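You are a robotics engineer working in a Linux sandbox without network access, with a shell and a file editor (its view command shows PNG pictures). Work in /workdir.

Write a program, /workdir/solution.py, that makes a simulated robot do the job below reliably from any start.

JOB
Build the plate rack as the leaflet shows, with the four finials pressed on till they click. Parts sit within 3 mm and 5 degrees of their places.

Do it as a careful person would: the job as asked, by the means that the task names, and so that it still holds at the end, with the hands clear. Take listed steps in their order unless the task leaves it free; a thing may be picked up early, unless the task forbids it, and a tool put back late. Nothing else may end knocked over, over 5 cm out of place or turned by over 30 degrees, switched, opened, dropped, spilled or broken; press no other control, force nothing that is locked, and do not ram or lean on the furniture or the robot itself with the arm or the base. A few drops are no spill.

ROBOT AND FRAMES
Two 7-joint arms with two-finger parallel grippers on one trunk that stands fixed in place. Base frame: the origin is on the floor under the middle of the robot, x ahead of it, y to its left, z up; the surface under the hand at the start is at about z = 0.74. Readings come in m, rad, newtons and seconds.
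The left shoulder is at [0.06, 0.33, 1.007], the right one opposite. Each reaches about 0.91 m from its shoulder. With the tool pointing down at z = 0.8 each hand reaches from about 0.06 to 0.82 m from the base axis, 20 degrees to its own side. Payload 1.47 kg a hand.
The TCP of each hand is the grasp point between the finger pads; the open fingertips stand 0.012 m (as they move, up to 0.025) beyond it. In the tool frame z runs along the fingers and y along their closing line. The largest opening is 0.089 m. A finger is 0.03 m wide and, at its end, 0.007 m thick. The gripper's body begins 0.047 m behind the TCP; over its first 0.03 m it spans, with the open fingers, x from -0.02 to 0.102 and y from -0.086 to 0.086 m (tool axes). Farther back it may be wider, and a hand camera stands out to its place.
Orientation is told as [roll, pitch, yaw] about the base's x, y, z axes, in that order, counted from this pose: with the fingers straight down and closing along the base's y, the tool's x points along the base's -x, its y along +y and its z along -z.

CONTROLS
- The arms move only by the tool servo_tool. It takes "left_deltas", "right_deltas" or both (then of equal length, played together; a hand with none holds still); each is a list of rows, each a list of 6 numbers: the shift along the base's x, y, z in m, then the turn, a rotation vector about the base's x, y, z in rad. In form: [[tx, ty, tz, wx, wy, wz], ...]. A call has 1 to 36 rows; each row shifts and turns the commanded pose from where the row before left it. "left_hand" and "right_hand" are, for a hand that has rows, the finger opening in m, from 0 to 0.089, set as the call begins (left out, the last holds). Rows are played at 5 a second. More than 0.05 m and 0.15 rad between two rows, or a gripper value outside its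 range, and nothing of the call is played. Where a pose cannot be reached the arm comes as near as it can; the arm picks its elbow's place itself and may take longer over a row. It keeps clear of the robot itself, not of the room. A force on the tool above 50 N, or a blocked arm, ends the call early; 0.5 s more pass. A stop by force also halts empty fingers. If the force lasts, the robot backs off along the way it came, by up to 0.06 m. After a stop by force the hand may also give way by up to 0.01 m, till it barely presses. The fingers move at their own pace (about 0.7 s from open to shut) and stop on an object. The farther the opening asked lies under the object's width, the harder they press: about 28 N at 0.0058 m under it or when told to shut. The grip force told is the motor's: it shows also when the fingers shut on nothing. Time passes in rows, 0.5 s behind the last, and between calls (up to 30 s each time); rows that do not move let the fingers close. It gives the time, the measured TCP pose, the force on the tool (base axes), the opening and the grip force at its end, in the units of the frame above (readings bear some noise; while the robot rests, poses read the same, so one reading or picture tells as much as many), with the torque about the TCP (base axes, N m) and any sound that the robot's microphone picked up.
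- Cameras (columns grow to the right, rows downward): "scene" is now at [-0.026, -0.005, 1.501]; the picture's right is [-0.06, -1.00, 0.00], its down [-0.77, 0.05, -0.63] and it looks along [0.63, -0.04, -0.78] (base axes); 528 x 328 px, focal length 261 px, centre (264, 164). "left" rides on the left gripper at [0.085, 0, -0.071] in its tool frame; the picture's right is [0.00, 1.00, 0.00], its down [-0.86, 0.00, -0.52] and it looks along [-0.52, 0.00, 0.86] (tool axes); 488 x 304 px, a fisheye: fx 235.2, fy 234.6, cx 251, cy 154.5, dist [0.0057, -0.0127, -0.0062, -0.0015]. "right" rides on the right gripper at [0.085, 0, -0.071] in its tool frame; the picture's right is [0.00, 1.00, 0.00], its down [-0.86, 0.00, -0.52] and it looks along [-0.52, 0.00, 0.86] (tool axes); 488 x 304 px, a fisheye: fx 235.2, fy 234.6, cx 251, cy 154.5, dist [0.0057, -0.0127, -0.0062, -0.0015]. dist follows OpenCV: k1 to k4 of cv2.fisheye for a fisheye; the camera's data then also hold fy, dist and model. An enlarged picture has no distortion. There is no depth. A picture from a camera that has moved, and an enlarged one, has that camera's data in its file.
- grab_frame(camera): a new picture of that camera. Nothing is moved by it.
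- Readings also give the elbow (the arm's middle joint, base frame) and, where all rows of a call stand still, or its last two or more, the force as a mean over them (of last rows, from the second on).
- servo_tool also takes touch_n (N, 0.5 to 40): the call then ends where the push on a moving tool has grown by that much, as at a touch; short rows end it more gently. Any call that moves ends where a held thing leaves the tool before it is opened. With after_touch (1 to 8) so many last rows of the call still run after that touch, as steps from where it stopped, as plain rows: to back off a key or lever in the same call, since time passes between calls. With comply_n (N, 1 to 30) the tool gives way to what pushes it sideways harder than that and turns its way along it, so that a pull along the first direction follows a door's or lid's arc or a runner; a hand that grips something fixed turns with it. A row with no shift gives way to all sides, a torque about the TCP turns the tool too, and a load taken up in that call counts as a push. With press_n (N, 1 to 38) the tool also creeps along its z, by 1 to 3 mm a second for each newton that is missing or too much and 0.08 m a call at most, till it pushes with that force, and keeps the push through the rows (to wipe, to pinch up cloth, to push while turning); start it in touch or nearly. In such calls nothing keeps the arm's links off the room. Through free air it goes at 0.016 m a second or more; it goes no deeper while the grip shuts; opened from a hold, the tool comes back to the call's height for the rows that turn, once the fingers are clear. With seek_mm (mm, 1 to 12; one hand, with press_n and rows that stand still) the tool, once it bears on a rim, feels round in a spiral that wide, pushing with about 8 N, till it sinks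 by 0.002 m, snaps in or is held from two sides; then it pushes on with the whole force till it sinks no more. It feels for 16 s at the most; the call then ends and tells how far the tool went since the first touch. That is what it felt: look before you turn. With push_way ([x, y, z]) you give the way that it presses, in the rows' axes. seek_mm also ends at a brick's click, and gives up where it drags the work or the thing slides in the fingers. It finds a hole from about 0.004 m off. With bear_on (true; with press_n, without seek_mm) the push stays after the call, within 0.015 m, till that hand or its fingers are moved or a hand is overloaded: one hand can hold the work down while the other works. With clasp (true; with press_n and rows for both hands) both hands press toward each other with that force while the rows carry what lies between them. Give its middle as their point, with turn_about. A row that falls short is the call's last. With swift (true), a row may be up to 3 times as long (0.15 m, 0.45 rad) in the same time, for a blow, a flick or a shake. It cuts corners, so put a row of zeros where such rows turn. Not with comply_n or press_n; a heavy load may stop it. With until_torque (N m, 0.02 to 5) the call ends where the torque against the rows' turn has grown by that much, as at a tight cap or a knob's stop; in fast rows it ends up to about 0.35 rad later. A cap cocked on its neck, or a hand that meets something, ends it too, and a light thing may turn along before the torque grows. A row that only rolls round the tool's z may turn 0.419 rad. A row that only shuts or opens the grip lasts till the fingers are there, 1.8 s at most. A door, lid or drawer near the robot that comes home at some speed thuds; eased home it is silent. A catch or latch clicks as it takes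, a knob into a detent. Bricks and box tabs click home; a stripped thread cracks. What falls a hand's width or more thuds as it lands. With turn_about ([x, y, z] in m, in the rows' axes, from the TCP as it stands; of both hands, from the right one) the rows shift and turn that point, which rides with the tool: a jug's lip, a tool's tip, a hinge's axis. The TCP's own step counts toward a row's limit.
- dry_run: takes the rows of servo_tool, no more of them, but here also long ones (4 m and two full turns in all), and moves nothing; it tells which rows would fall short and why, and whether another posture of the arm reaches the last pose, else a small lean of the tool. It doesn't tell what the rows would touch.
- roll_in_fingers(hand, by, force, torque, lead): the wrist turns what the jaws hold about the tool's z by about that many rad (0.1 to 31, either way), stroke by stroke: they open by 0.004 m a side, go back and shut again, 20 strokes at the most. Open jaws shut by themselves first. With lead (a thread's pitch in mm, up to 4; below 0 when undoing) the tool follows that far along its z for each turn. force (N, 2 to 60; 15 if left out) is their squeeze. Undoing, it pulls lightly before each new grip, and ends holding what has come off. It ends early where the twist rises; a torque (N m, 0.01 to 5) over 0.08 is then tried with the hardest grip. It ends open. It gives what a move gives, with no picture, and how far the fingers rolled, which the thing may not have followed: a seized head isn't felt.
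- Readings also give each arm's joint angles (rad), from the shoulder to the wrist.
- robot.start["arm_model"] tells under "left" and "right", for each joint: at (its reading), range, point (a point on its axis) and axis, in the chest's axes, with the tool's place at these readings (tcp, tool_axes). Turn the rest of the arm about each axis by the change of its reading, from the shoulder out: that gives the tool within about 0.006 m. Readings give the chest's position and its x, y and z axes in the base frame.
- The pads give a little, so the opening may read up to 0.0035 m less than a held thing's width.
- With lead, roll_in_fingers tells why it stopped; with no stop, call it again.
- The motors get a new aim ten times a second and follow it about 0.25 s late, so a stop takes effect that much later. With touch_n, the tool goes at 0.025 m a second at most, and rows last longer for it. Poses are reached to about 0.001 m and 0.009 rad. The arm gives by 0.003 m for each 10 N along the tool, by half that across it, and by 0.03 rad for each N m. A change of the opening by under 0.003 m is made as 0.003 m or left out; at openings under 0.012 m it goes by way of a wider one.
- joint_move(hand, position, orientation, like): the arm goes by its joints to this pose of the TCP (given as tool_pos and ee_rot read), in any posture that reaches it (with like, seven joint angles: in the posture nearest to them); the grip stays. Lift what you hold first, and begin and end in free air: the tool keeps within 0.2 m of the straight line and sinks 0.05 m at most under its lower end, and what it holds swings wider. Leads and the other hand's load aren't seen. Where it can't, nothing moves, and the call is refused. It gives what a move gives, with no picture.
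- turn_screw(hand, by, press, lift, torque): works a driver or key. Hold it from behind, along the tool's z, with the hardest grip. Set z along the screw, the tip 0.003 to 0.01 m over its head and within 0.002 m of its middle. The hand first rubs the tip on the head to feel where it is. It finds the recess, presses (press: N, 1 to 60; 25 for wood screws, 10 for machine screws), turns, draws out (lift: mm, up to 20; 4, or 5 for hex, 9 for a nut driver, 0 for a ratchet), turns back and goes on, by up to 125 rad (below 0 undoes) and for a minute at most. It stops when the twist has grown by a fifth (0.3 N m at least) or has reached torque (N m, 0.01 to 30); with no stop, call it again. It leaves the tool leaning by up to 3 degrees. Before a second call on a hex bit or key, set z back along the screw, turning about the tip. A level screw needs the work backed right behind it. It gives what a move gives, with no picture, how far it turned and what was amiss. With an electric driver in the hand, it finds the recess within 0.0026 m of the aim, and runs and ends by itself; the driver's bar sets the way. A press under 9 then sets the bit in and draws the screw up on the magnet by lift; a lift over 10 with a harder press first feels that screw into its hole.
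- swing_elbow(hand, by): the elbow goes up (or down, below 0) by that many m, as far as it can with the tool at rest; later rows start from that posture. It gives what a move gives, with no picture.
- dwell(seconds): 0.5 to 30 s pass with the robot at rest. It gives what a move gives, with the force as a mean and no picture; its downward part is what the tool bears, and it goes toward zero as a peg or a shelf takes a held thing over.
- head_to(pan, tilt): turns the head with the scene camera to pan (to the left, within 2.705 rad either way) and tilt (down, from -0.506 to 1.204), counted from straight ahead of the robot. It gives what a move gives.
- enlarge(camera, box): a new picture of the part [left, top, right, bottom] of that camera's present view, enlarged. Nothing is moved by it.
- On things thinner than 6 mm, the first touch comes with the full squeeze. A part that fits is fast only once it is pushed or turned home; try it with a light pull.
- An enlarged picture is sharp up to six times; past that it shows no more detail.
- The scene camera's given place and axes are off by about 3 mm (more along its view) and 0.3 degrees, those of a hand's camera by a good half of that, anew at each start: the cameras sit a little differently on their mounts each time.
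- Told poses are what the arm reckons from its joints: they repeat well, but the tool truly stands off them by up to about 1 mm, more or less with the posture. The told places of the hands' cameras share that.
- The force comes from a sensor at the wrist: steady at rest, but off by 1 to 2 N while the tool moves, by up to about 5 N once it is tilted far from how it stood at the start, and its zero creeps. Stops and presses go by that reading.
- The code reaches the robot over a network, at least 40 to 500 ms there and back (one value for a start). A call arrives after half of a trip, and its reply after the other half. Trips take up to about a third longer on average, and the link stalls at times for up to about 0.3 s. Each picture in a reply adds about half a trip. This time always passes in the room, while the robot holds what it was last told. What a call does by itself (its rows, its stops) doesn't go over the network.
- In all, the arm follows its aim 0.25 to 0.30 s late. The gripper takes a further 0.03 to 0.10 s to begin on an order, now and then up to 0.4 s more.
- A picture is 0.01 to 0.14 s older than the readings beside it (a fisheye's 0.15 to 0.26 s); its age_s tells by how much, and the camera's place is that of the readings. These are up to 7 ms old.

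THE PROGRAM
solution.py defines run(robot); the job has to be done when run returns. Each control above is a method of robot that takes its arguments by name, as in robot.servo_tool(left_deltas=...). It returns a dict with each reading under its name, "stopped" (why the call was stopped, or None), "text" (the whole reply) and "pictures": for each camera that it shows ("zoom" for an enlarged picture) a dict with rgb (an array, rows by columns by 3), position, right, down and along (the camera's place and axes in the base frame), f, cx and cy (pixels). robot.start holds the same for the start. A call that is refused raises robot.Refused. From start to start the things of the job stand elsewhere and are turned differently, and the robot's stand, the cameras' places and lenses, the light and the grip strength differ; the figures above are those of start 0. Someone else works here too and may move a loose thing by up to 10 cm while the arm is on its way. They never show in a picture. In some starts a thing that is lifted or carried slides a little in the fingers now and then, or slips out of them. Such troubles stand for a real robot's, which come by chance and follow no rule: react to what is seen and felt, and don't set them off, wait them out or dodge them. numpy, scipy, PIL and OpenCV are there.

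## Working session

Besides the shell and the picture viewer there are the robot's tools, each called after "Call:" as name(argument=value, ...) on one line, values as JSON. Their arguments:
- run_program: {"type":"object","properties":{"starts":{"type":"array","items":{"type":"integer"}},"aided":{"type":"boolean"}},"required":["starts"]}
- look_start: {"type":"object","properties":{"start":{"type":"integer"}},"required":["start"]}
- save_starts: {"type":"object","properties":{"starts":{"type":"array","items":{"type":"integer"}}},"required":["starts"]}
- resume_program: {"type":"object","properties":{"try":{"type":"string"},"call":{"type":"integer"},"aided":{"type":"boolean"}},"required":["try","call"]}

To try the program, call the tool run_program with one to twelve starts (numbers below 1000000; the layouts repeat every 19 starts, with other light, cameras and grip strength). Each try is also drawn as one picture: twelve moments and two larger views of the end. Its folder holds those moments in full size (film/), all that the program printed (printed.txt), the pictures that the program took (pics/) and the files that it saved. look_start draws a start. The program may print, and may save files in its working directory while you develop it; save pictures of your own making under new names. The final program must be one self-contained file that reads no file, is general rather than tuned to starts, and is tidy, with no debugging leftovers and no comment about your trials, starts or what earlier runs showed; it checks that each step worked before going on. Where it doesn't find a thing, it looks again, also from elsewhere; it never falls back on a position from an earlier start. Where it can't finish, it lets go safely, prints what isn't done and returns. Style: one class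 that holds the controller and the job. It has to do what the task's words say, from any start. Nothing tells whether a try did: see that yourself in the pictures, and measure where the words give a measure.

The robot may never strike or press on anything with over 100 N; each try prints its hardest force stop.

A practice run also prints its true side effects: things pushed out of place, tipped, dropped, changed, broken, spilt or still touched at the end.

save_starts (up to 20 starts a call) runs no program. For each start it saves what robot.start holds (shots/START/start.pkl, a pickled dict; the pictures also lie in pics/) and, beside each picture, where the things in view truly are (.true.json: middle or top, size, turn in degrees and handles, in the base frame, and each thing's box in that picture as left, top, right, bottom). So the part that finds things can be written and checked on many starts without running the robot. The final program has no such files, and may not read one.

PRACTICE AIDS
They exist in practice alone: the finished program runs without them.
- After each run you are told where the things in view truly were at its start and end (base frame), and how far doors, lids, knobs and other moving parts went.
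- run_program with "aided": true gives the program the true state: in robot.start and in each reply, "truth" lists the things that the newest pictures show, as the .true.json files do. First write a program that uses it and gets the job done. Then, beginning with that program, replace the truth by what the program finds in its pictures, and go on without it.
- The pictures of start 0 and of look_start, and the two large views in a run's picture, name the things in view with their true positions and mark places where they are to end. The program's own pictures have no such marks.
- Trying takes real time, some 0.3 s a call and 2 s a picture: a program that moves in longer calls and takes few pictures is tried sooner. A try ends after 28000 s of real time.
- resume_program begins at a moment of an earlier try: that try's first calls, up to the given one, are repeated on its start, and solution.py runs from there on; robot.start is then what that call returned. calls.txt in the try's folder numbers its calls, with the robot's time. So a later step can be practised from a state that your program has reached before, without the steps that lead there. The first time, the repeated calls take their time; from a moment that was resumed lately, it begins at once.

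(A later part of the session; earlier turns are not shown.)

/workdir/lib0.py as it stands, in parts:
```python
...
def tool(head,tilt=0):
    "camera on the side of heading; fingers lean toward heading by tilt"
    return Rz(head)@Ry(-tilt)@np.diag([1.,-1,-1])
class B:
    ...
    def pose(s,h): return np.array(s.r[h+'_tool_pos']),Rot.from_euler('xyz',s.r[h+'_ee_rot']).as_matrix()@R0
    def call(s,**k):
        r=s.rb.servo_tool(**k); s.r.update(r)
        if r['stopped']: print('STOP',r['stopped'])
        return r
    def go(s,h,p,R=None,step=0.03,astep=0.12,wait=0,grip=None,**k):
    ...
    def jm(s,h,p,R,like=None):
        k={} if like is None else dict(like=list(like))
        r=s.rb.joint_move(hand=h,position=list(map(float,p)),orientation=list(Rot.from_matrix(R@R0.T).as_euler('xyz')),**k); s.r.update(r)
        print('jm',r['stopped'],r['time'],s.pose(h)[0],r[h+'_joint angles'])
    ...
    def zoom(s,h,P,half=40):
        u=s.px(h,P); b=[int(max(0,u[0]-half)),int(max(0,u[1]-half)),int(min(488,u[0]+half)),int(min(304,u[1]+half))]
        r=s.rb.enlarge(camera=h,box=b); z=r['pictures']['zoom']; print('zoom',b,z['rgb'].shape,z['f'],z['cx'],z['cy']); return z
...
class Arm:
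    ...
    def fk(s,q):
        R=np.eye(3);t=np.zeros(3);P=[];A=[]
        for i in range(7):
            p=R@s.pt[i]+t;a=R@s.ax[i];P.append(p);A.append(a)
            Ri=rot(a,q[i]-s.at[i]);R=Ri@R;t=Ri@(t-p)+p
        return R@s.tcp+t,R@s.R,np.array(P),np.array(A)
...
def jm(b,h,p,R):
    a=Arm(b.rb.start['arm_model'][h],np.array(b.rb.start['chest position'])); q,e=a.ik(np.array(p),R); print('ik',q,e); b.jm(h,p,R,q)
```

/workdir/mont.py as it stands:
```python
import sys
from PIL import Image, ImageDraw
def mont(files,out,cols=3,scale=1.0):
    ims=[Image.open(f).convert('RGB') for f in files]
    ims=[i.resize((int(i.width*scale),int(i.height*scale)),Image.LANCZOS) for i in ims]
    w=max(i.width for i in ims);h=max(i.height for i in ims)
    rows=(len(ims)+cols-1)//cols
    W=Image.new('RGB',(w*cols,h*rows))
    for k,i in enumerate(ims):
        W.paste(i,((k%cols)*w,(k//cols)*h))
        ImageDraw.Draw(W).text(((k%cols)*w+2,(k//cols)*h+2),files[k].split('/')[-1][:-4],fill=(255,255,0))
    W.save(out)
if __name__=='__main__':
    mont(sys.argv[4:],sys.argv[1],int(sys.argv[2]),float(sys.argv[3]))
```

Call:
run_program(starts=[7], aided=true)

```text
start 7: the program ran to its end; ended at 82 s after 56 calls; force stops 0; side effects: pr post4 is still touched; picture: runs/004_start7/film.png
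truly, at the start (base frame, m): plate rack base middle [0.6, 0.065, 0.751], turned 94.0 degrees; corner post middle [0.603, 0.469, 0.818], turned -90.0 degrees; corner post middle [0.603, 0.423, 0.818], turned -90.0 degrees; corner post middle [0.603, 0.377, 0.818], turned -90.0 degrees; corner post middle [0.603, 0.331, 0.818], turned -90.0 degrees; dowel middle [0.555, 0.469, 0.804], turned -90.0 degrees; dowel middle [0.555, 0.423, 0.804], turned -90.0 degrees; dowel middle [0.555, 0.377, 0.804], turned -90.0 degrees; dowel middle [0.555, 0.331, 0.804], turned -90.0 degrees; dowel middle [0.507, 0.469, 0.804], turned -90.0 degrees; dowel middle [0.507, 0.423, 0.804], turned -90.0 degrees; dowel middle [0.507, 0.377, 0.804], turned -90.0 degrees; dowel middle [0.507, 0.331, 0.804], turned -90.0 degrees; drilled top rail middle [0.615, -0.123, 0.76], turned 0.0 degrees; walnut cap strip middle [0.612, -0.242, 0.756], turned 2.0 degrees; drilled top rail middle [0.615, -0.181, 0.76], turned 0.0 degrees
truly, at the end (base frame, m): plate rack base middle [0.6, 0.065, 0.751], turned 94.0 degrees; corner post middle [0.603, 0.469, 0.818], turned -90.0 degrees; corner post middle [0.603, 0.423, 0.818], turned -90.0 degrees; corner post middle [0.603, 0.377, 0.818], turned -90.0 degrees; corner post middle [0.45, 0.2, 0.862], turned -90.0 degrees; dowel middle [0.555, 0.469, 0.804], turned -90.0 degrees; dowel middle [0.555, 0.423, 0.804], turned -90.0 degrees; dowel middle [0.555, 0.377, 0.804], turned -90.0 degrees; dowel middle [0.555, 0.331, 0.804], turned -90.0 degrees; dowel middle [0.507, 0.469, 0.804], turned -90.0 degrees; dowel middle [0.507, 0.423, 0.804], turned -90.0 degrees; dowel middle [0.507, 0.377, 0.804], turned -90.0 degrees; dowel middle [0.507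, 0.331, 0.804], turned -90.0 degrees; drilled top rail middle [0.615, -0.123, 0.76], turned 0.0 degrees; walnut cap strip middle [0.612, -0.242, 0.756], turned 2.0 degrees; drilled top rail middle [0.615, -0.181, 0.76], turned 0.0 degrees
-0.0016 -2.     -1.5927] F=[0.3, 0.0, 0.1] o=0.0 ff=22.3
STOP stopped in row 9 (left hand): the force on the tool changed by as much as was asked; the commanded pose now lies on the row's line, as far along as the tool got
go left t=52.4 p=[0.3499 0.3496 0.7643] err=[-0.1 -0.4 24.3] rot=[-0.0016 -2.     -1.5927] F=[0.0, -0.1, 0.2] o=0.0 ff=23.0
    [0.3499, 0.3496, 0.7643] [0.2, -0.3, 0.4]
go left t=54.4 p=[0.3498 0.35   0.7754] err=[-0.2  0.   0.4] rot=[-2.0069  2.9954  4.5956] F=[0.2, 0.1, 0.2] o=0.0 ff=22.7
go left t=56.5 p=[0.3999 0.3496 0.9496] err=[-0.1 -0.4 -0.4] rot=[ 0.      0.     -1.5927] F=[0.3, 0.1, 0.1] o=0.0318 ff=0.0
go left t=58.6 p=[0.6036 0.3315 0.9293] err=[ 0.6  0.5 -0.7] rot=[-1.9976  3.0016 -1.5897] F=[0.3, -0.2, 0.2] o=0.0318 ff=0.1
zoom [191, 103, 311, 223] (488, 488, 3) 908.3 243.8 207.7
go left t=61.0 p=[0.6026 0.3303 0.8861] err=[-0.4 -0.7  0.1] rot=[-0.004  -5.     -1.5927] F=[0.1, -0.2, 0.2] o=0.0318 ff=0.1
go left t=62.8 p=[0.6034 0.3313 0.8864] err=[0.4 0.3 0.4] rot=[ 0.0032  4.     -1.5927] F=[0.2, 0.1, 0.1] o=0.0129 ff=27.6
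go left t=65.7 p=[0.6033 0.3312 0.9296] err=[ 0.3  0.2 -0.4] rot=[-2.0076  1.9924  7.5946] F=[0.1, 0.1, -0.3] o=0.0129 ff=27.6
go left t=67.8 p=[0.6027 0.3312 1.0196] err=[-0.3  0.2 -0.4] rot=[-0.004  -5.     -1.5927] F=[0.3, -0.1, -0.3] o=0.0129 ff=28.1
go left t=71.2 p=[0.4497 0.2004 1.0199] err=[-0.3  0.4 -0.1] rot=[ 0.      0.     -1.5927] F=[0.2, -0.2, -0.2] o=0.0129 ff=28.2
go left t=73.3 p=[0.4497 0.2002 0.9298] err=[-0.3  0.2 -0.2] rot=[ 0.      0.     -1.5927] F=[0.2, 0.1, -0.1] o=0.0129 ff=27.7
zoom [191, 101, 311, 221] (488, 488, 3) 910.2 243.8 216.1
zoom [211, 84, 291, 164] (488, 488, 3) 1376.9 243.8 431.1
ik [ 0.231  -0.4302 -0.      2.3617 -0.      1.2102 -0.7689] 2.5874539976722618e-12
jm None 76.4 [ 0.3998 -0.2503  1.0006] [0.227, -0.433, 0.0, 2.361, 0.003, 1.211, -0.771]
go right t=79.3 p=[ 0.4208 -0.0996  0.9003] err=[0.8 0.4 0.3] rot=[-2.9013 -9.4881 -3.4227] F=[-0.2, -0.1, 0.1] o=0.0889 ff=0.1
go right t=81.3 p=[0.449  0.0508 0.9   ] err=[-1.   0.8  0. ] rot=[2.0893 5.5432 0.3219] F=[-0.1, -0.3, 0.3] o=0.0889 ff=0.1
zoom [162, 34, 342, 214] (488, 488, 3) 548.0 240.7 333.0
zoom [212, 113, 292, 193] (488, 488, 3) 1403.8 237.8 253.3
zoom [212, 84, 292, 164] (488, 488, 3) 1376.9 237.6 431.1
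zoom [212, 49, 292, 129] (488, 488, 3) 1288.7 237.7 628.2
[{'name': 'corner post', 'centre': [0.45, 0.2, 0.862], 'size': [0.024, 0.024, 0.132], 'yaw': -90.0, 'tilt': 0, 'foot_top_z': [0.796, 0.928]}]
```

```bash
cd /workdir; d=$(ls -d runs/* | tail -1); cat $d/printed.txt | cut -c1-220; python3 mont.py m.png 4 0.9 $(ls $d/pics/*.png | tail -n +4)
```

```text
ik [ 0.0769 -0.2923  0.      2.1882  0.      1.2457  0.0769] 5.142913207035156e-13
jm None 3.9 [0.4502 0.2996 1.0197] [0.112, -0.29, -0.031, 2.187, -0.009, 1.246, 0.086]
go left t=4.7 p=[0.4505 0.3006 1.0198] err=[ 0.5  0.6 -0.2] rot=[ 0.      0.     -1.5927] F=[0.0, -0.2, -0.2] o=0.0889 ff=0.0
go left t=5.6 p=[0.4492 0.2996 1.021 ] err=[-0.8 -0.4  1. ] rot=[ 0.      0.     -1.5927] F=[0.2, -0.1, -0.2] o=0.0889 ff=0.1
go left t=7.1 p=[0.4492 0.2997 1.021 ] err=[0.  0.1 0. ] rot=[0. 0. 0.] F=[0.3, -0.2, -0.2] o=0.0889 ff=0.0
go left t=7.9 p=[0.4504 0.3007 1.0198] err=[ 0.4  0.7 -0.2] rot=[ 0.      0.     -1.5927] F=[0.1, 0.1, 0.1] o=0.0889 ff=0.1
go left t=8.8 p=[0.4505 0.2993 1.0196] err=[ 0.  -0.7 -0.4] rot=[0.     0.     6.5927] F=[-0.1, 0.0, 0.1] o=0.0889 ff=0.2
go left t=9.7 p=[0.4504 0.3006 1.0207] err=[-0.6  0.6  0.7] rot=[ 0.      0.     -1.5927] F=[-0.2, -0.3, -0.2] o=0.0889 ff=0.0
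go left t=11.2 p=[0.4537 0.2996 1.0193] err=[ 0.7 -0.4 -0.7] rot=[ 0.      0.     -1.5927] F=[0.0, -0.2, 0.1] o=0.0889 ff=0.1
go left t=12.6 p=[0.4491 0.3001 1.0203] err=[-0.9  0.1  0.3] rot=[ 0.      0.     -1.5927] F=[0.2, 0.1, 0.1] o=0.0889 ff=0.0
go left t=15.7 p=[0.351  0.3497 0.7995] err=[ 1.  -0.3 -0.5] rot=[-2.      0.0016 -1.5927] F=[0.3, -0.1, 0.1] o=0.0889 ff=0.0
go left t=17.4 p=[0.349  0.3501 0.7755] err=[-1.   0.1  0.5] rot=[-2.     -0.0066  6.5927] F=[0.2, -0.1, 0.2] o=0.0889 ff=0.0
STOP stopped in row 17 (left hand): the force on the tool changed by as much as was asked; the commanded pose now lies on the row's line, as far along as the tool got
go left t=21.4 p=[0.3494 0.3495 0.7522] err=[-0.6 -0.5 12.2] rot=[ 0.      0.     -3.5927] F=[0.3, -0.1, 0.2] o=0.0889 ff=0.1
    [0.3493, 0.3496, 0.7523] [0.2, -0.3, 0.5]
go left t=23.6 p=[0.3504 0.3507 0.7749] err=[ 0.4  0.7 -0.1] rot=[9.     0.0207 4.5926] F=[0.3, 0.0, -0.1] o=0.0889 ff=0.2
go left t=25.2 p=[0.3504 0.3498 0.7748] err=[ 0.4 -0.2 -0.2] rot=[ 0.      0.     -3.5927] F=[0.2, -0.1, 0.0] o=0.0598 ff=0.1
STOP stopped in row 11 (left hand): the force on the tool changed by as much as was asked; the commanded pose now lies on the row's line, as far along as the tool got
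go left t=28.1 p=[0.3494 0.3497 0.7612] err=[-0.6 -0.3 21.2] rot=[ 0.      0.     -3.5927] F=[0.2, -0.2, 0.7] o=0.0598 ff=0.2
    [0.3494, 0.3497, 0.7613] [0.1, -0.2, 0.5]
go left t=30.1 p=[0.3504 0.35   0.775 ] err=[0.4 0.  0. ] rot=[0.     0.     4.5927] F=[0.2, -0.1, 0.1] o=0.0598 ff=0.0
go left t=31.8 p=[0.3504 0.3501 0.775 ] err=[0.4 0.1 0. ] rot=[-8.      0.0144 -3.5926] F=[-0.1, -0.1, 0.1] o=0.0399 ff=0.2
STOP stopped in row 9 (left hand): the force on the tool changed by as much as was asked; the commanded pose now lies on the row's line, as far along as the tool got
go left t=34.2 p=[0.3502 0.3497 0.7643] err=[ 0.2 -0.3 24.3] rot=[ 0.0036  2.     -3.5927] F=[0.3, 0.1, 0.2] o=0.0399 ff=0.0
    [0.3501, 0.3497, 0.7643] [0.0, -0.2, 0.3]
go left t=36.2 p=[0.3499 0.3506 0.7747] err=[-0.1  0.6 -0.3] rot=[-0.0028  1.      5.5927] F=[0.0, 0.3, 0.1] o=0.0399 ff=0.0
go left t=37.9 p=[0.3502 0.3498 0.7748] err=[ 0.2 -0.2 -0.2] rot=[-1.9984  2.0016 -1.5907] F=[0.1, -0.2, -0.2] o=0.028 ff=0.2
STOP stopped in row 9 (left hand): the force on the tool changed by as much as was asked; the commanded pose now lies on the row's line, as far along as the tool got
go left t=40.2 p=[0.3505 0.3498 0.7652] err=[ 0.5 -0.2 25.2] rot=[ 0.0036  2.     -3.5927] F=[0.2, -0.1, 0.2] o=0.028 ff=0.0
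    [0.3505, 0.3498, 0.7652] [0.3, -0.1, 0.1]
go left t=42.2 p=[0.3494 0.3497 0.7746] err=[-0.6 -0.3 -0.4] rot=[ 0.      0.     -3.5927] F=[0.1, -0.2, -0.1] o=0.028 ff=0.1
go left t=43.9 p=[0.3505 0.3499 0.7756] err=[ 0.5 -0.1  0.6] rot=[-2.      0.0036 -3.5927] F=[0.3, 0.0, 0.1] o=0.0129 ff=0.1
STOP stopped in row 9 (left hand): the force on the tool changed by as much as was asked; the commanded pose now lies on the row's line, as far along as the tool got
go left t=46.3 p=[0.3507 0.3497 0.7652] err=[ 0.7 -0.3 25.2] rot=[0.     0.     4.5927] F=[0.4, 0.0, 0.5] o=0.0129 ff=0.0
    [0.3507, 0.3498, 0.7652] [0.4, 0.0, 0.4]
go left t=48.4 p=[0.3497 0.3504 0.7754] err=[-0.3  0.4  0.4] rot=[ 8.9984 -2.0072 -1.5836] F=[0.2, -0.2, 0.0] o=0.0129 ff=0.0
go left t=50.0 p=[0.3499 0.3495 0.7744] err=[-0.1 -0.5 -0.6] rot=[-0.0016 -2.     -1.5927] F=[0.3, 0.0, 0.1] o=0.0 ff=22.3
STOP stopped in row 9 (left hand): the force on the tool changed by as much as was asked; the commanded pose now lies on the row's line, as far along as the tool got
go left t=52.4 p=[0.3499 0.3496 0.7643] err=[-0.1 -0.4 24.3] rot=[-0.0016 -2.     -1.5927] F=[0.0, -0.1, 0.2] o=0.0 ff=23.0
    [0.3499, 0.3496, 0.7643] [0.2, -0.3, 0.4]
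go left t=54.4 p=[0.3498 0.35   0.7754] err=[-0.2  0.   0.4] rot=[-2.0069  2.9954  4.5956] F=[0.2, 0.1, 0.2] o=0.0 ff=22.7
go left t=56.5 p=[0.3999 0.3496 0.9496] err=[-0.1 -0.4 -0.4] rot=[ 0.      0.     -1.5927] F=[0.3, 0.1, 0.1] o=0.0318 ff=0.0
go left t=58.6 p=[0.6036 0.3315 0.9293] err=[ 0.6  0.5 -0.7] rot=[-1.9976  3.0016 -1.5897] F=[0.3, -0.2, 0.2] o=0.0318 ff=0.1
zoom [191, 103, 311, 223] (488, 488, 3) 908.3 243.8 207.7
go left t=61.0 p=[0.6026 0.3303 0.8861] err=[-0.4 -0.7  0.1] rot=[-0.004  -5.     -1.5927] F=[0.1, -0.2, 0.2] o=0.0318 ff=0.1
go left t=62.8 p=[0.6034 0.3313 0.8864] err=[0.4 0.3 0.4] rot=[ 0.0032  4.     -1.5927] F=[0.2, 0.1, 0.1] o=0.0129 ff=27.6
go left t=65.7 p=[0.6033 0.3312 0.9296] err=[ 0.3  0.2 -0.4] rot=[-2.0076  1.9924  7.5946] F=[0.1, 0.1, -0.3] o=0.0129 ff=27.6
go left t=67.8 p=[0.6027 0.3312 1.0196] err=[-0.3  0.2 -0.4] rot=[-0.004  -5.     -1.5927] F=[0.3, -0.1, -0.3] o=0.0129 ff=28.1
go left t=71.2 p=[0.4497 0.2004 1.0199] err=[-0.3  0.4 -0.1] rot=[ 0.      0.     -1.5927] F=[0.2, -0.2, -0.2] o=0.0129 ff=28.2
go left t=73.3 p=[0.4497 0.2002 0.9298] err=[-0.3  0.2 -0.2] rot=[ 0.      0.     -1.5927] F=[0.2, 0.1, -0.1] o=0.0129 ff=27.7
zoom [191, 101, 311, 221] (488, 488, 3) 910.2 243.8 216.1
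zoom [211, 84, 291, 164] (488, 488, 3) 1376.9 243.8 431.1
ik [ 0.231  -0.4302 -0.      2.3617 -0.      1.2102 -0.7689] 2.5874539976722618e-12
jm None 76.4 [ 0.3998 -0.2503  1.0006] [0.227, -0.433, 0.0, 2.361, 0.003, 1.211, -0.771]
go right t=79.3 p=[ 0.4208 -0.0996  0.9003] err=[0.8 0.4 0.3] rot=[-2.9013 -9.4881 -3.4227] F=[-0.2, -0.1, 0.1] o=0.0889 ff=0.1
go right t=81.3 p=[0.449  0.0508 0.9   ] err=[-1.   0.8  0. ] rot=[2.0893 5.5432 0.3219] F=[-0.1, -0.3, 0.3] o=0.0889 ff=0.1
zoom [162, 34, 342, 214] (488, 488, 3) 548.0 240.7 333.0
zoom [212, 113, 292, 193] (488, 488, 3) 1403.8 237.8 253.3
zoom [212, 84, 292, 164] (488, 488, 3) 1376.9 237.6 431.1
zoom [212, 49, 292, 129] (488, 488, 3) 1288.7 237.7 628.2
[{'name': 'corner post', 'centre': [0.45, 0.2, 0.862], 'size': [0.024, 0.024, 0.132], 'yaw': -90.0, 'tilt': 0, 'foot_top_z': [0.796, 0.928]}]
```

View /workdir/m.png

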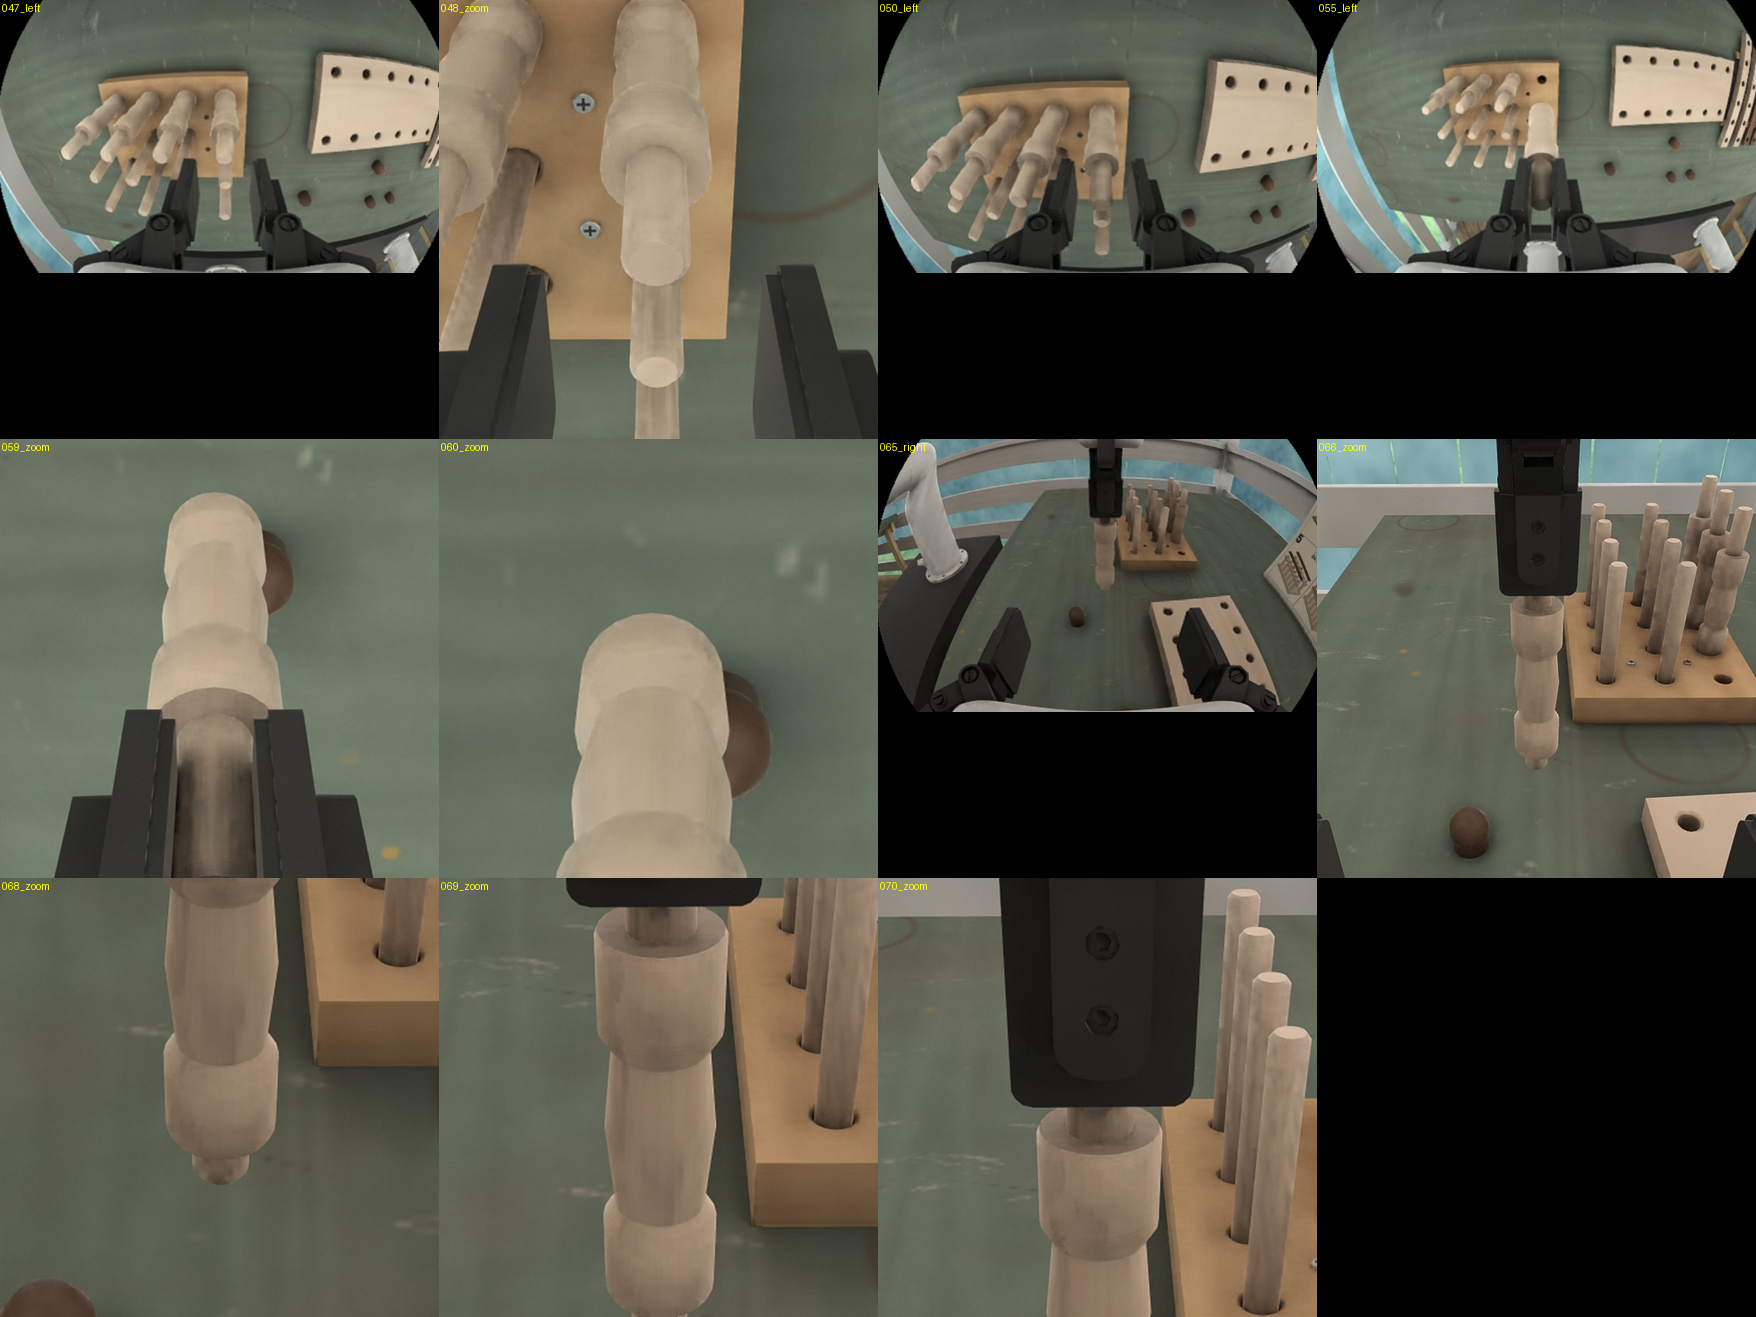

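```bash
cd /workdir; cat > e2.py <<'E'
def run(robot):
    b=B(robot)
    L='left'
    a=Arm(robot.start['arm_model'][L],np.array(robot.start['chest position']))
    jm(b,L,[0.45,0.3,0.95],tool(0.3))
    pc=np.array([0.45,0.3,0.95]);Rc=tool(0.3)
    def rows(d,n=1,wait=0):
        nonlocal pc,Rc
        d=np.array(d,float)
        r=b.call(left_deltas=[list(d/n)]*n+[[0]*6]*wait)
        pc=pc+d[:3];Rc=Rot.from_rotvec(d[3:]).as_matrix()@Rc
        p,R=b.pose(L); pf,Rf,_,_=a.fk(np.array(r['left_joint angles']))
        print(d*1000,n,'err',(p-pc)*1000,(Rot.from_matrix(R@Rc.T).as_rotvec()*1000).round(1),'fk',((pf-pc)*1000).round(1),(Rot.from_matrix(Rf@Rc.T).as_rotvec()*1000).round(1))
    rows([0]*6)
    for i in range(5): rows([0.0003,0,0,0,0,0])
    for i in range(6): rows([0,0,0,0,0,0.002])
    for i in range(6): rows([0,0,0,0.002,0,0])
    for i in range(3): rows([0,0,-0.005,0,0,0])
    for i in range(2): rows([0,0,-0.01,0,0,0],10)
    rows([0.1,0,0,0,0,0],4); rows([0,-0.1,0,0,0,-0.3],4); rows([-0.1,0,0.05,0,0,0],4); rows([0,0.1,0,0,0.2,0],4); rows([0,0,0,0,-0.2,0],4);
    for i in range(3): rows([0.002,0.001,0,0,0,0])
    b.go(L,[0.50,0.13,0.9],tool(0))
    b.go(L,[0.55,0.13,0.82],tool(0),wait=2)
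    robot.grab_frame(camera=L)
    b.zoom(L,[0.55,0.15,0.762],90)
    b.zoom(L,[0.59,0.19,0.762],90)
    b.zoom(L,[0.54,0.137,0.762],40)
    b.go(L,[0.60,0.065,0.82],tool(0),wait=2,grip=0.07)
    b.go(L,[0.60,0.065,0.77],tool(0),step=0.004,touch_n=3)
    for i in range(2):
        p=b.pose(L)[0]
        b.go(L,p+[0,0.05,0] if i==0 else p+[-0.03,0,0],tool(0),step=0.005,press_n=20)
        print(b.r['text'].split('\n')[-1],b.r['truth'][0])
    b.go(L,b.pose(L)[0]+[0,0,0.1],tool(0))
    r=robot.grab_frame(camera='scene'); print(r['truth'][0])
    R='right'
    jm(b,R,[0.40,-0.25,1.0],tool(0))
    b.go(R,[0.45,-0.2,0.85],tool(0),wait=2)
    robot.grab_frame(camera=R)
    b.zoom(R,[0.49,-0.15,0.768],80)
    b.zoom(R,[0.49,-0.26,0.76],80)
E
cat lib0.py e2.py > solution.py
```

```text
(no output)
```

Call:
run_program(starts=[7], aided=true)

```text
start 7: the program ran to its end; ended at 61 s after 49 calls; force stops 0; side effects: none; picture: runs/005_start7/film.png
truly, at the start (base frame, m): plate rack base middle [0.6, 0.065, 0.751], turned 94.0 degrees; corner post middle [0.603, 0.469, 0.818], turned -90.0 degrees; corner post middle [0.603, 0.423, 0.818], turned -90.0 degrees; corner post middle [0.603, 0.377, 0.818], turned -90.0 degrees; corner post middle [0.603, 0.331, 0.818], turned -90.0 degrees; dowel middle [0.555, 0.469, 0.804], turned -90.0 degrees; dowel middle [0.555, 0.423, 0.804], turned -90.0 degrees; dowel middle [0.555, 0.377, 0.804], turned -90.0 degrees; dowel middle [0.555, 0.331, 0.804], turned -90.0 degrees; dowel middle [0.507, 0.469, 0.804], turned -90.0 degrees; dowel middle [0.507, 0.423, 0.804], turned -90.0 degrees; dowel middle [0.507, 0.377, 0.804], turned -90.0 degrees; dowel middle [0.507, 0.331, 0.804], turned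 -90.0 degrees; drilled top rail middle [0.615, -0.123, 0.76], turned 0.0 degrees; walnut cap strip middle [0.612, -0.242, 0.756], turned 2.0 degrees; drilled top rail middle [0.615, -0.181, 0.76], turned 0.0 degrees
truly, at the end (base frame, m): plate rack base middle [0.604, 0.099, 0.751], turned 95.0 degrees; corner post middle [0.603, 0.469, 0.818], turned -90.0 degrees; corner post middle [0.603, 0.423, 0.818], turned -90.0 degrees; corner post middle [0.603, 0.377, 0.818], turned -90.0 degrees; corner post middle [0.603, 0.331, 0.818], turned -90.0 degrees; dowel middle [0.555, 0.469, 0.804], turned -90.0 degrees; dowel middle [0.555, 0.423, 0.804], turned -90.0 degrees; dowel middle [0.555, 0.377, 0.804], turned -90.0 degrees; dowel middle [0.555, 0.331, 0.804], turned -90.0 degrees; dowel middle [0.507, 0.469, 0.804], turned -90.0 degrees; dowel middle [0.507, 0.423, 0.804], turned -90.0 degrees; dowel middle [0.507, 0.377, 0.804], turned -90.0 degrees; dowel middle [0.507, 0.331, 0.804], turned -90.0 degrees; drilled top rail middle [0.615, -0.123, 0.76], turned 0.0 degrees; walnut cap strip middle [0.612, -0.242, 0.756], turned 2.0 degrees; drilled top rail middle [0.615, -0.181, 0.76], turned 0.0 degrees
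 0. 0. 0. 0.] 1 err [-0.1  0.4 -0.1] [ 0.6  1.7 -1.4] fk [-0.1  0.9 -0.2] [ 0.4  3.  -0.6]
[2. 1. 0. 0. 0. 0.] 1 err [-0.1 -0.7 -0.1] [ 0.6  1.7 -1.4] fk [-0.  -0.3 -0.1] [ 0.5  3.  -0.6]
go left t=40.5 p=[0.5002 0.1302 0.8994] err=[ 0.2  0.2 -0.6] rot=[-2.0054  2.9964  3.5956] F=[0.1, -0.3, -0.3] o=0.0889 ff=0.1
go left t=42.4 p=[0.5502 0.1305 0.8201] err=[0.2 0.5 0.1] rot=[-2.0099 -2.9934 -6.5956] F=[0.1, -0.1, 0.1] o=0.0889 ff=0.0
zoom [131, 74, 311, 254] (488, 488, 3) 545.9 332.1 214.9
zoom [63, 19, 243, 199] (488, 488, 3) 396.5 501.5 375.5
zoom [201, 136, 281, 216] (488, 488, 3) 1383.5 305.5 110.7
go left t=44.8 p=[0.6    0.0652 0.8207] err=[0.  0.2 0.7] rot=[ 7.0016 -1.9944  1.5996] F=[-0.1, 0.0, 0.0] o=0.07 ff=0.0
STOP stopped in row 13 (left hand): the force on the tool changed by as much as was asked; the commanded pose now lies on the row's line, as far along as the tool got
go left t=47.9 p=[0.6001 0.0648 0.7812] err=[ 0.1 -0.2 11.2] rot=[-1.9984 -2.0016  1.5907] F=[-0.1, -0.4, 2.1] o=0.07 ff=0.2
go left t=51.3 p=[0.6044 0.1106 0.779 ] err=[ 4.3 -4.2 -2.2] rot=[-15.0039  -4.988   -1.6301] F=[-4.0, -1.0, 24.0] o=0.0717 ff=13.7
head pan, tilt: [0.117, 0.937] {'name': 'plate rack base', 'centre': [0.604, 0.099, 0.751], 'size': [0.29, 0.144, 0.022], 'yaw': 95.0, 'tilt': 0, 'foot_top_z': [0.74, 0.762]}
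STOP stopped in row 2 (left hand): the held thing left the tool; the commanded pose is now the measured one
go left t=52.2 p=[0.604  0.11   0.7813] err=[29.6 -0.6  2.3] rot=[-21.0036  -1.9622  -3.6135] F=[-0.5, -0.3, 1.0] o=0.0696 ff=0.2
stopped in row 2 (left hand): the held thing left the tool; the commanded pose is now the measured one {'name': 'plate rack base', 'centre': [0.604, 0.099, 0.751], 'size': [0.29, 0.144, 0.022], 'yaw': 95.0, 'tilt': 0, 'foot_top_z': [0.74, 0.762]}
go left t=53.8 p=[0.6047 0.1107 0.8808] err=[ 0.7  0.7 -0.5] rot=[-2.0056 -6.9984 -1.5996] F=[0.2, -0.1, 0.3] o=0.0696 ff=0.1
{'name': 'plate rack base', 'centre': [0.604, 0.099, 0.751], 'size': [0.29, 0.144, 0.022], 'yaw': 95.0, 'tilt': 0, 'foot_top_z': [0.74, 0.762]}
ik [ 0.2309 -0.4303 -0.      2.3618 -0.      1.2102  0.2309] 7.550221210381361e-12
jm None 57.9 [ 0.4    -0.2503  1.    ] [0.202, -0.431, 0.023, 2.363, 0.01, 1.208, 0.222]
go right t=60.1 p=[ 0.4494 -0.1997  0.8499] err=[-0.6  0.3 -0.1] rot=[ 0.0016 -2.      1.5927] F=[-0.3, -0.1, 0.0] o=0.0889 ff=0.2
zoom [99, 15, 259, 175] (488, 488, 3) 520.9 467.5 432.4
zoom [253, 13, 413, 173] (488, 488, 3) 494.1 -4.4 435.9
```

```bash
cd /workdir; d=$(ls -d runs/* | tail -1); cat $d/printed.txt | tr -s ' ' | cut -c1-200; python3 mont.py m.png 4 0.8 $(ls $d/pics/*.png | tail -n +4)
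```

```text
ik [ 0.0769 -0.2418 0. 2.3457 0. 1.0378 0.3769] 1.691212035551631e-13
jm None 4.2 [0.4502 0.3 0.9497] [0.072, -0.239, 0.005, 2.344, 0.002, 1.038, 0.372]
[0. 0. 0. 0. 0. 0.] 1 err [ 0.2 0. -0.3] [-0.6 1.9 -1.4] fk [ 0.4 -0.3 -0.4] [-0.4 1.4 -1.8]
[0.3 0. 0. 0. 0. 0. ] 1 err [-0.1 0. -0.3] [ 0. 0. -1.4] fk [ 0.1 -0.3 -0.4] [-0.4 1.4 -1.8]
[0.3 0. 0. 0. 0. 0. ] 1 err [-0.4 0. -0.3] [ 0. 0. -1.4] fk [-0.2 -0.3 -0.4] [-0.4 1.4 -1.8]
[0.3 0. 0. 0. 0. 0. ] 1 err [-0.7 0. -0.3] [ 0. 0. -1.4] fk [-0.5 -0.3 -0.4] [-0.4 1.4 -1.8]
[0.3 0. 0. 0. 0. 0. ] 1 err [ 0.4 0.2 -0.3] [ 0. 0. -1.4] fk [ 0.4 -0.4 0. ] [-0.5 0.4 -1.8]
[0.3 0. 0. 0. 0. 0. ] 1 err [-0. 0.2 -0.4] [ 0. 0. -1.4] fk [ 0.1 -0.4 0. ] [-0.5 0.4 -1.8]
[0. 0. 0. 0. 0. 2.] 1 err [-0. 0.1 -0.4] [ 0. 0. -3.4] fk [ 0.1 -0.4 0. ] [-0.5 0.4 -3.8]
[0. 0. 0. 0. 0. 2.] 1 err [-0. 0.2 -0.4] [0. 0. 2.6] fk [0.2 0.4 0. ] [-0.5 0.4 4.2]
[0. 0. 0. 0. 0. 2.] 1 err [-0. 0.1 -0.4] [0. 0. 0.6] fk [0.2 0.4 0. ] [-0.5 0.4 0.2]
[0. 0. 0. 0. 0. 2.] 1 err [-0. 0.2 -0.4] [ 0. 0. -1.4] fk [0.2 0.4 0. ] [-0.5 0.4 -1.8]
[0. 0. 0. 0. 0. 2.] 1 err [-0. 0.2 -0.4] [ 0. 0. -3.4] fk [0.2 0.4 0. ] [-0.5 0.4 -3.8]
[0. 0. 0. 0. 0. 2.] 1 err [-0. 0.2 -0.4] [ 0. 0. -5.4] fk [0.2 0.4 0. ] [-0.5 0.4 -5.8]
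[0. 0. 0. 2. 0. 0.] 1 err [-0. 0.2 -0.4] [-2. 0. -5.4] fk [0.2 0.4 0. ] [-2.5 0.4 -5.8]
[0. 0. 0. 2. 0. 0.] 1 err [-0. 0.2 -0.4] [-4. 0. -5.4] fk [0.2 0.4 0. ] [-4.5 0.4 -5.8]
[0. 0. 0. 2. 0. 0.] 1 err [-0. 0.1 -0.3] [3.2 0.9 3.6] fk [0. 0.2 0.3] [2.5 0.7 2.7]
[0. 0. 0. 2. 0. 0.] 1 err [-0. 0.1 -0.4] [1.2 0.9 3.6] fk [0. 0.2 0.3] [0.5 0.7 2.7]
[0. 0. 0. 2. 0. 0.] 1 err [-0. 0.1 -0.4] [-0.8 0.9 3.6] fk [0. 0.2 0.3] [-1.5 0.7 2.7]
[0. 0. 0. 2. 0. 0.] 1 err [-0. 0.1 -0.4] [-2.8 0.9 3.6] fk [0. 0.2 0.3] [-3.5 0.7 2.7]
[ 0. 0. -5. 0. 0. 0.] 1 err [ 0.2 0.1 -0.1] [-3.4 2.8 3.6] fk [0.2 0.1 0.3] [-3.6 1.7 2.6]
[ 0. 0. -5. 0. 0. 0.] 1 err [ 0.2 0.1 -0.1] [-3.4 2.8 3.6] fk [ 0. 0.1 -0.2] [-3.7 1.7 2.5]
[ 0. 0. -5. 0. 0. 0.] 1 err [-0.1 0.2 0.2] [-3.4 2.8 3.6] fk [0.1 0.1 0.9] [-3.8 1.7 4.4]
[ 0. 0. -10. 0. 0. 0.] 10 err [ 0.3 -0.2 0. ] [-3.4 2.8 3.6] fk [0.9 0.8 0.3] [-4.1 0.7 6.2]
[ 0. 0. -10. 0. 0. 0.] 10 err [-0.3 -0.3 0.1] [-3.4 2.8 2.6] fk [-0.7 0.1 -0.2] [-3.7 3.7 4.1]
[100. 0. 0. 0. 0. 0.] 4 err [-0.1 -0.1 -0.5] [-3.4 2.8 3.6] fk [-0.8 0.2 -1.6] [-4. 5.8 4.4]
[ 0. -100. 0. 0. 0. -300.] 4 err [-0.3 0.4 -0.2] [-0.5 5.7 -1.4] fk [ 0.1 -0.4 0.2] [-1.5 2.9 -1.5]
[-100. 0. 50. 0. 0. 0.] 4 err [-0.5 0.1 0. ] [-2.4 1.7 0.6] fk [-0.8 0.7 -0.1] [-1.2 3.3 0.3]
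[ 0. 100. 0. 0. 200. 0.] 4 err [-0.2 -0.1 0.4] [-1.8 0.7 -1.3] fk [-0.2 -0.4 0.5] [-0.5 0.6 -3.8]
[ 0. 0. 0. 0. -200. 0.] 4 err [-0.1 -0.2 -0.1] [ 0.6 1.7 -1.4] fk [ 0.1 -0.2 -0.4] [-0.1 3. -1.5]
[2. 1. 0. 0. 0. 0.] 1 err [ 0.2 0.1 -0.2] [ 0.6 1.7 -1.4] fk [ 0.3 0.1 -0.3] [-0.8 3. -0.6]
[2. 1. 0. 0. 0. 0.] 1 err [-0.1 0.4 -0.1] [ 0.6 1.7 -1.4] fk [-0.1 0.9 -0.2] [ 0.4 3. -0.6]
[2. 1. 0. 0. 0. 0.] 1 err [-0.1 -0.7 -0.1] [ 0.6 1.7 -1.4] fk [-0. -0.3 -0.1] [ 0.5 3. -0.6]
go left t=40.5 p=[0.5002 0.1302 0.8994] err=[ 0.2 0.2 -0.6] rot=[-2.0054 2.9964 3.5956] F=[0.1, -0.3, -0.3] o=0.0889 ff=0.1
go left t=42.4 p=[0.5502 0.1305 0.8201] err=[0.2 0.5 0.1] rot=[-2.0099 -2.9934 -6.5956] F=[0.1, -0.1, 0.1] o=0.0889 ff=0.0
zoom [131, 74, 311, 254] (488, 488, 3) 545.9 332.1 214.9
zoom [63, 19, 243, 199] (488, 488, 3) 396.5 501.5 375.5
zoom [201, 136, 281, 216] (488, 488, 3) 1383.5 305.5 110.7
go left t=44.8 p=[0.6 0.0652 0.8207] err=[0. 0.2 0.7] rot=[ 7.0016 -1.9944 1.5996] F=[-0.1, 0.0, 0.0] o=0.07 ff=0.0
STOP stopped in row 13 (left hand): the force on the tool changed by as much as was asked; the commanded pose now lies on the row's line, as far along as the tool got
go left t=47.9 p=[0.6001 0.0648 0.7812] err=[ 0.1 -0.2 11.2] rot=[-1.9984 -2.0016 1.5907] F=[-0.1, -0.4, 2.1] o=0.07 ff=0.2
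go left t=51.3 p=[0.6044 0.1106 0.779 ] err=[ 4.3 -4.2 -2.2] rot=[-15.0039 -4.988 -1.6301] F=[-4.0, -1.0, 24.0] o=0.0717 ff=13.7
head pan, tilt: [0.117, 0.937] {'name': 'plate rack base', 'centre': [0.604, 0.099, 0.751], 'size': [0.29, 0.144, 0.022], 'yaw': 95.0, 'tilt': 0, 'foot_top_z': [0.74, 0.762]}
STOP stopped in row 2 (left hand): the held thing left the tool; the commanded pose is now the measured one
go left t=52.2 p=[0.604 0.11 0.7813] err=[29.6 -0.6 2.3] rot=[-21.0036 -1.9622 -3.6135] F=[-0.5, -0.3, 1.0] o=0.0696 ff=0.2
stopped in row 2 (left hand): the held thing left the tool; the commanded pose is now the measured one {'name': 'plate rack base', 'centre': [0.604, 0.099, 0.751], 'size': [0.29, 0.144, 0.022], 'yaw':
go left t=53.8 p=[0.6047 0.1107 0.8808] err=[ 0.7 0.7 -0.5] rot=[-2.0056 -6.9984 -1.5996] F=[0.2, -0.1, 0.3] o=0.0696 ff=0.1
{'name': 'plate rack base', 'centre': [0.604, 0.099, 0.751], 'size': [0.29, 0.144, 0.022], 'yaw': 95.0, 'tilt': 0, 'foot_top_z': [0.74, 0.762]}
ik [ 0.2309 -0.4303 -0. 2.3618 -0. 1.2102 0.2309] 7.550221210381361e-12
jm None 57.9 [ 0.4 -0.2503 1. ] [0.202, -0.431, 0.023, 2.363, 0.01, 1.208, 0.222]
go right t=60.1 p=[ 0.4494 -0.1997 0.8499] err=[-0.6 0.3 -0.1] rot=[ 0.0016 -2. 1.5927] F=[-0.3, -0.1, 0.0] o=0.0889 ff=0.2
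zoom [99, 15, 259, 175] (488, 488, 3) 520.9 467.5 432.4
zoom [253, 13, 413, 173] (488, 488, 3) 494.1 -4.4 435.9
```

View /workdir/m.png

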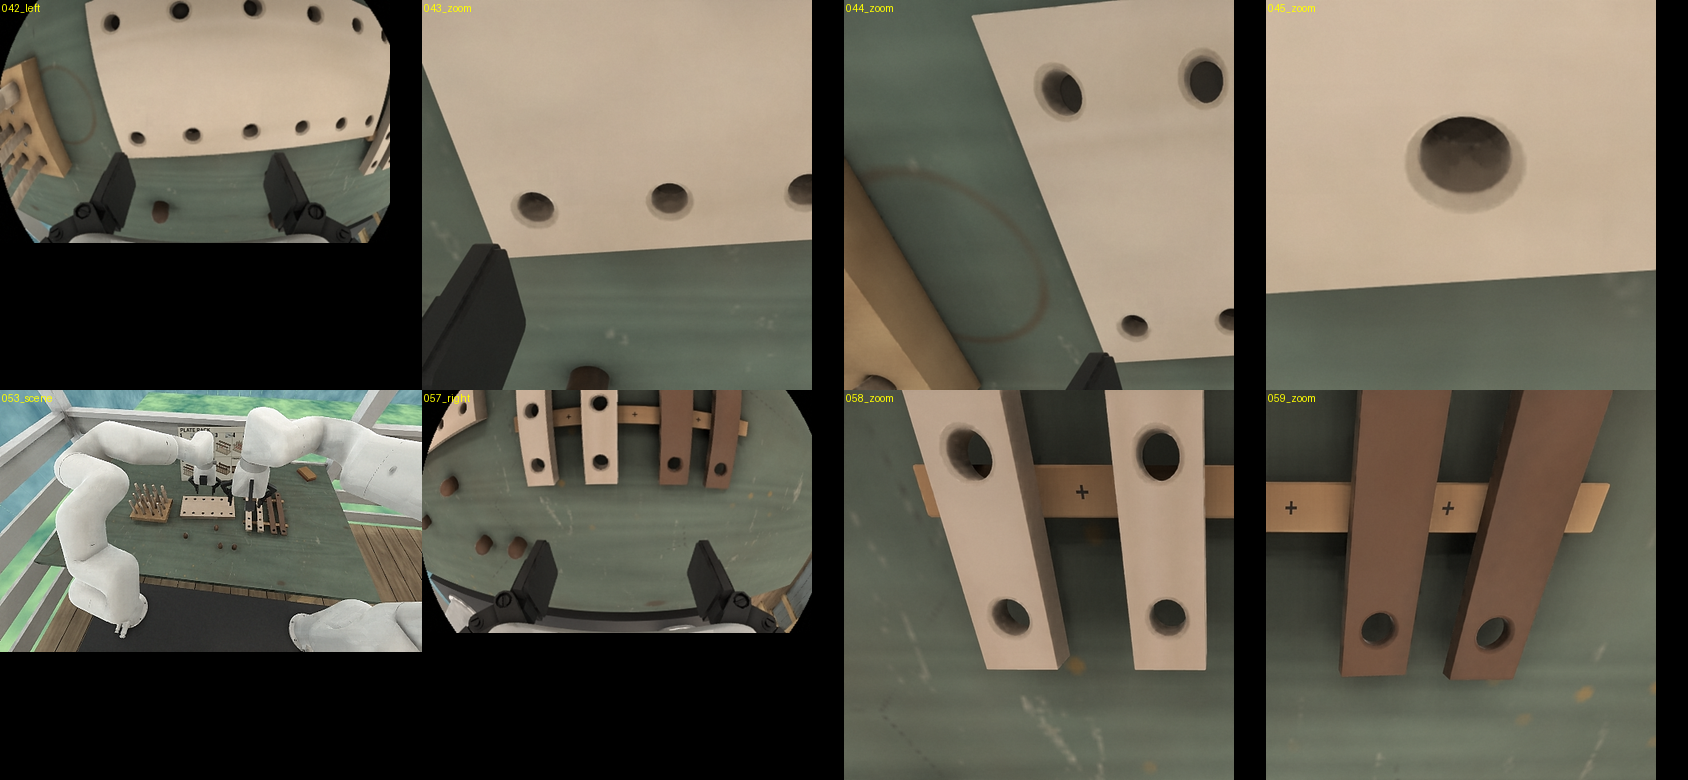

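```bash
cd /workdir; cat > dv.py <<'E'
import numpy as np, cv2, json
from PIL import Image
np.set_printoptions(precision=4,suppress=True,linewidth=160)
def load(f):
    f=f.replace('.png','')
    d=json.load(open(f+'.json')); d={k:(np.array(v) if isinstance(v,list) else v) for k,v in d.items()}; d['rgb']=np.array(Image.open(f+'.png').convert('RGB')); return d
def proj(d,P):
    A=np.array([d['right'],d['down'],d['along']]); v=(np.asarray(P)-d['position'])@A.T
    if d.get('model')=='fisheye':
        r=np.hypot(v[...,0],v[...,1])+1e-12; th=np.arctan2(r,v[...,2]); k=d['dist']
        td=th*(1+k[0]*th**2+k[1]*th**4+k[2]*th**6+k[3]*th**8)
        return np.stack([d['cx']+d['f']*td*v[...,0]/r,d['cy']+d['fy']*td*v[...,1]/r],-1)
    return np.stack([d['cx']+d['f']*v[...,0]/v[...,2],d['cy']+d['f']*v[...,1]/v[...,2]],-1)
def rect(d,o,ex,ey,w,h,res=0.0001,grid=0.005):
    xs=np.arange(-w/2,w/2,res); ys=np.arange(-h/2,h/2,res)
    P=np.array(o)+xs[None,:,None]*np.array(ex)+ys[:,None,None]*np.array(ey)
    u=proj(d,P).astype(np.float32)-0.5
    im=cv2.remap(d['rgb'],u[...,0],u[...,1],cv2.INTER_CUBIC)
    if grid:
        for k in range(-100,100):
            x=int(round((k*grid+w/2)/res)); y=int(round((k*grid+h/2)/res))
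            c=(255,0,0) if k==0 else (0,255,255)
            if 0<=x<im.shape[1]:
                im[::6,x]=c
                if k%2==0: cv2.putText(im,str(round(k*grid*1000)),(x+1,10),0,0.35,(255,255,0))
            if 0<=y<im.shape[0]:
                im[y,::6]=c
                if k%2==0: cv2.putText(im,str(round(k*grid*1000)),(1,y-1),0,0.35,(255,255,0))
    return im
def cat(ims,out):
    h=max(i.shape[0] for i in ims)
    Image.fromarray(np.hstack([np.pad(i,((0,h-i.shape[0]),(0,4),(0,0))) for i in ims])).save(out)
E
python3 - <<'E'
from dv import *
r4='runs/004_start7/pics/';r5='runs/005_start7/pics/'
ims=[rect(load(r4+'066_zoom'),[0.4497,0.2002,0.86],[1,0,0],[0,0,-1],0.04,0.15,0.00015),
rect(load(r5+'045_zoom'),[0.55,0.137,0.762],[0,-1,0],[-1,0,0],0.04,0.06,0.0001),
rect(load(r5+'044_zoom'),[0.645,0.17,0.762],[0,-1,0],[-1,0,0],0.09,0.06,0.00015),
]
cat(ims,'m.png')
ims=[rect(load(r5+'058_zoom'),[0.515,-0.181,0.768],[0,-1,0],[-1,0,0],0.04,0.1,0.00012),
rect(load(r5+'059_zoom'),[0.49,-0.245,0.76],[0,-1,0],[-1,0,0],0.04,0.06,0.00012),
rect(load(r4+'066_zoom'),[0.468,0.242,0.755],[1,0,0],[0,0,-1],0.08,0.08,0.00015),
]
cat(ims,'m2.png')
E
```

```text
(no output)
```

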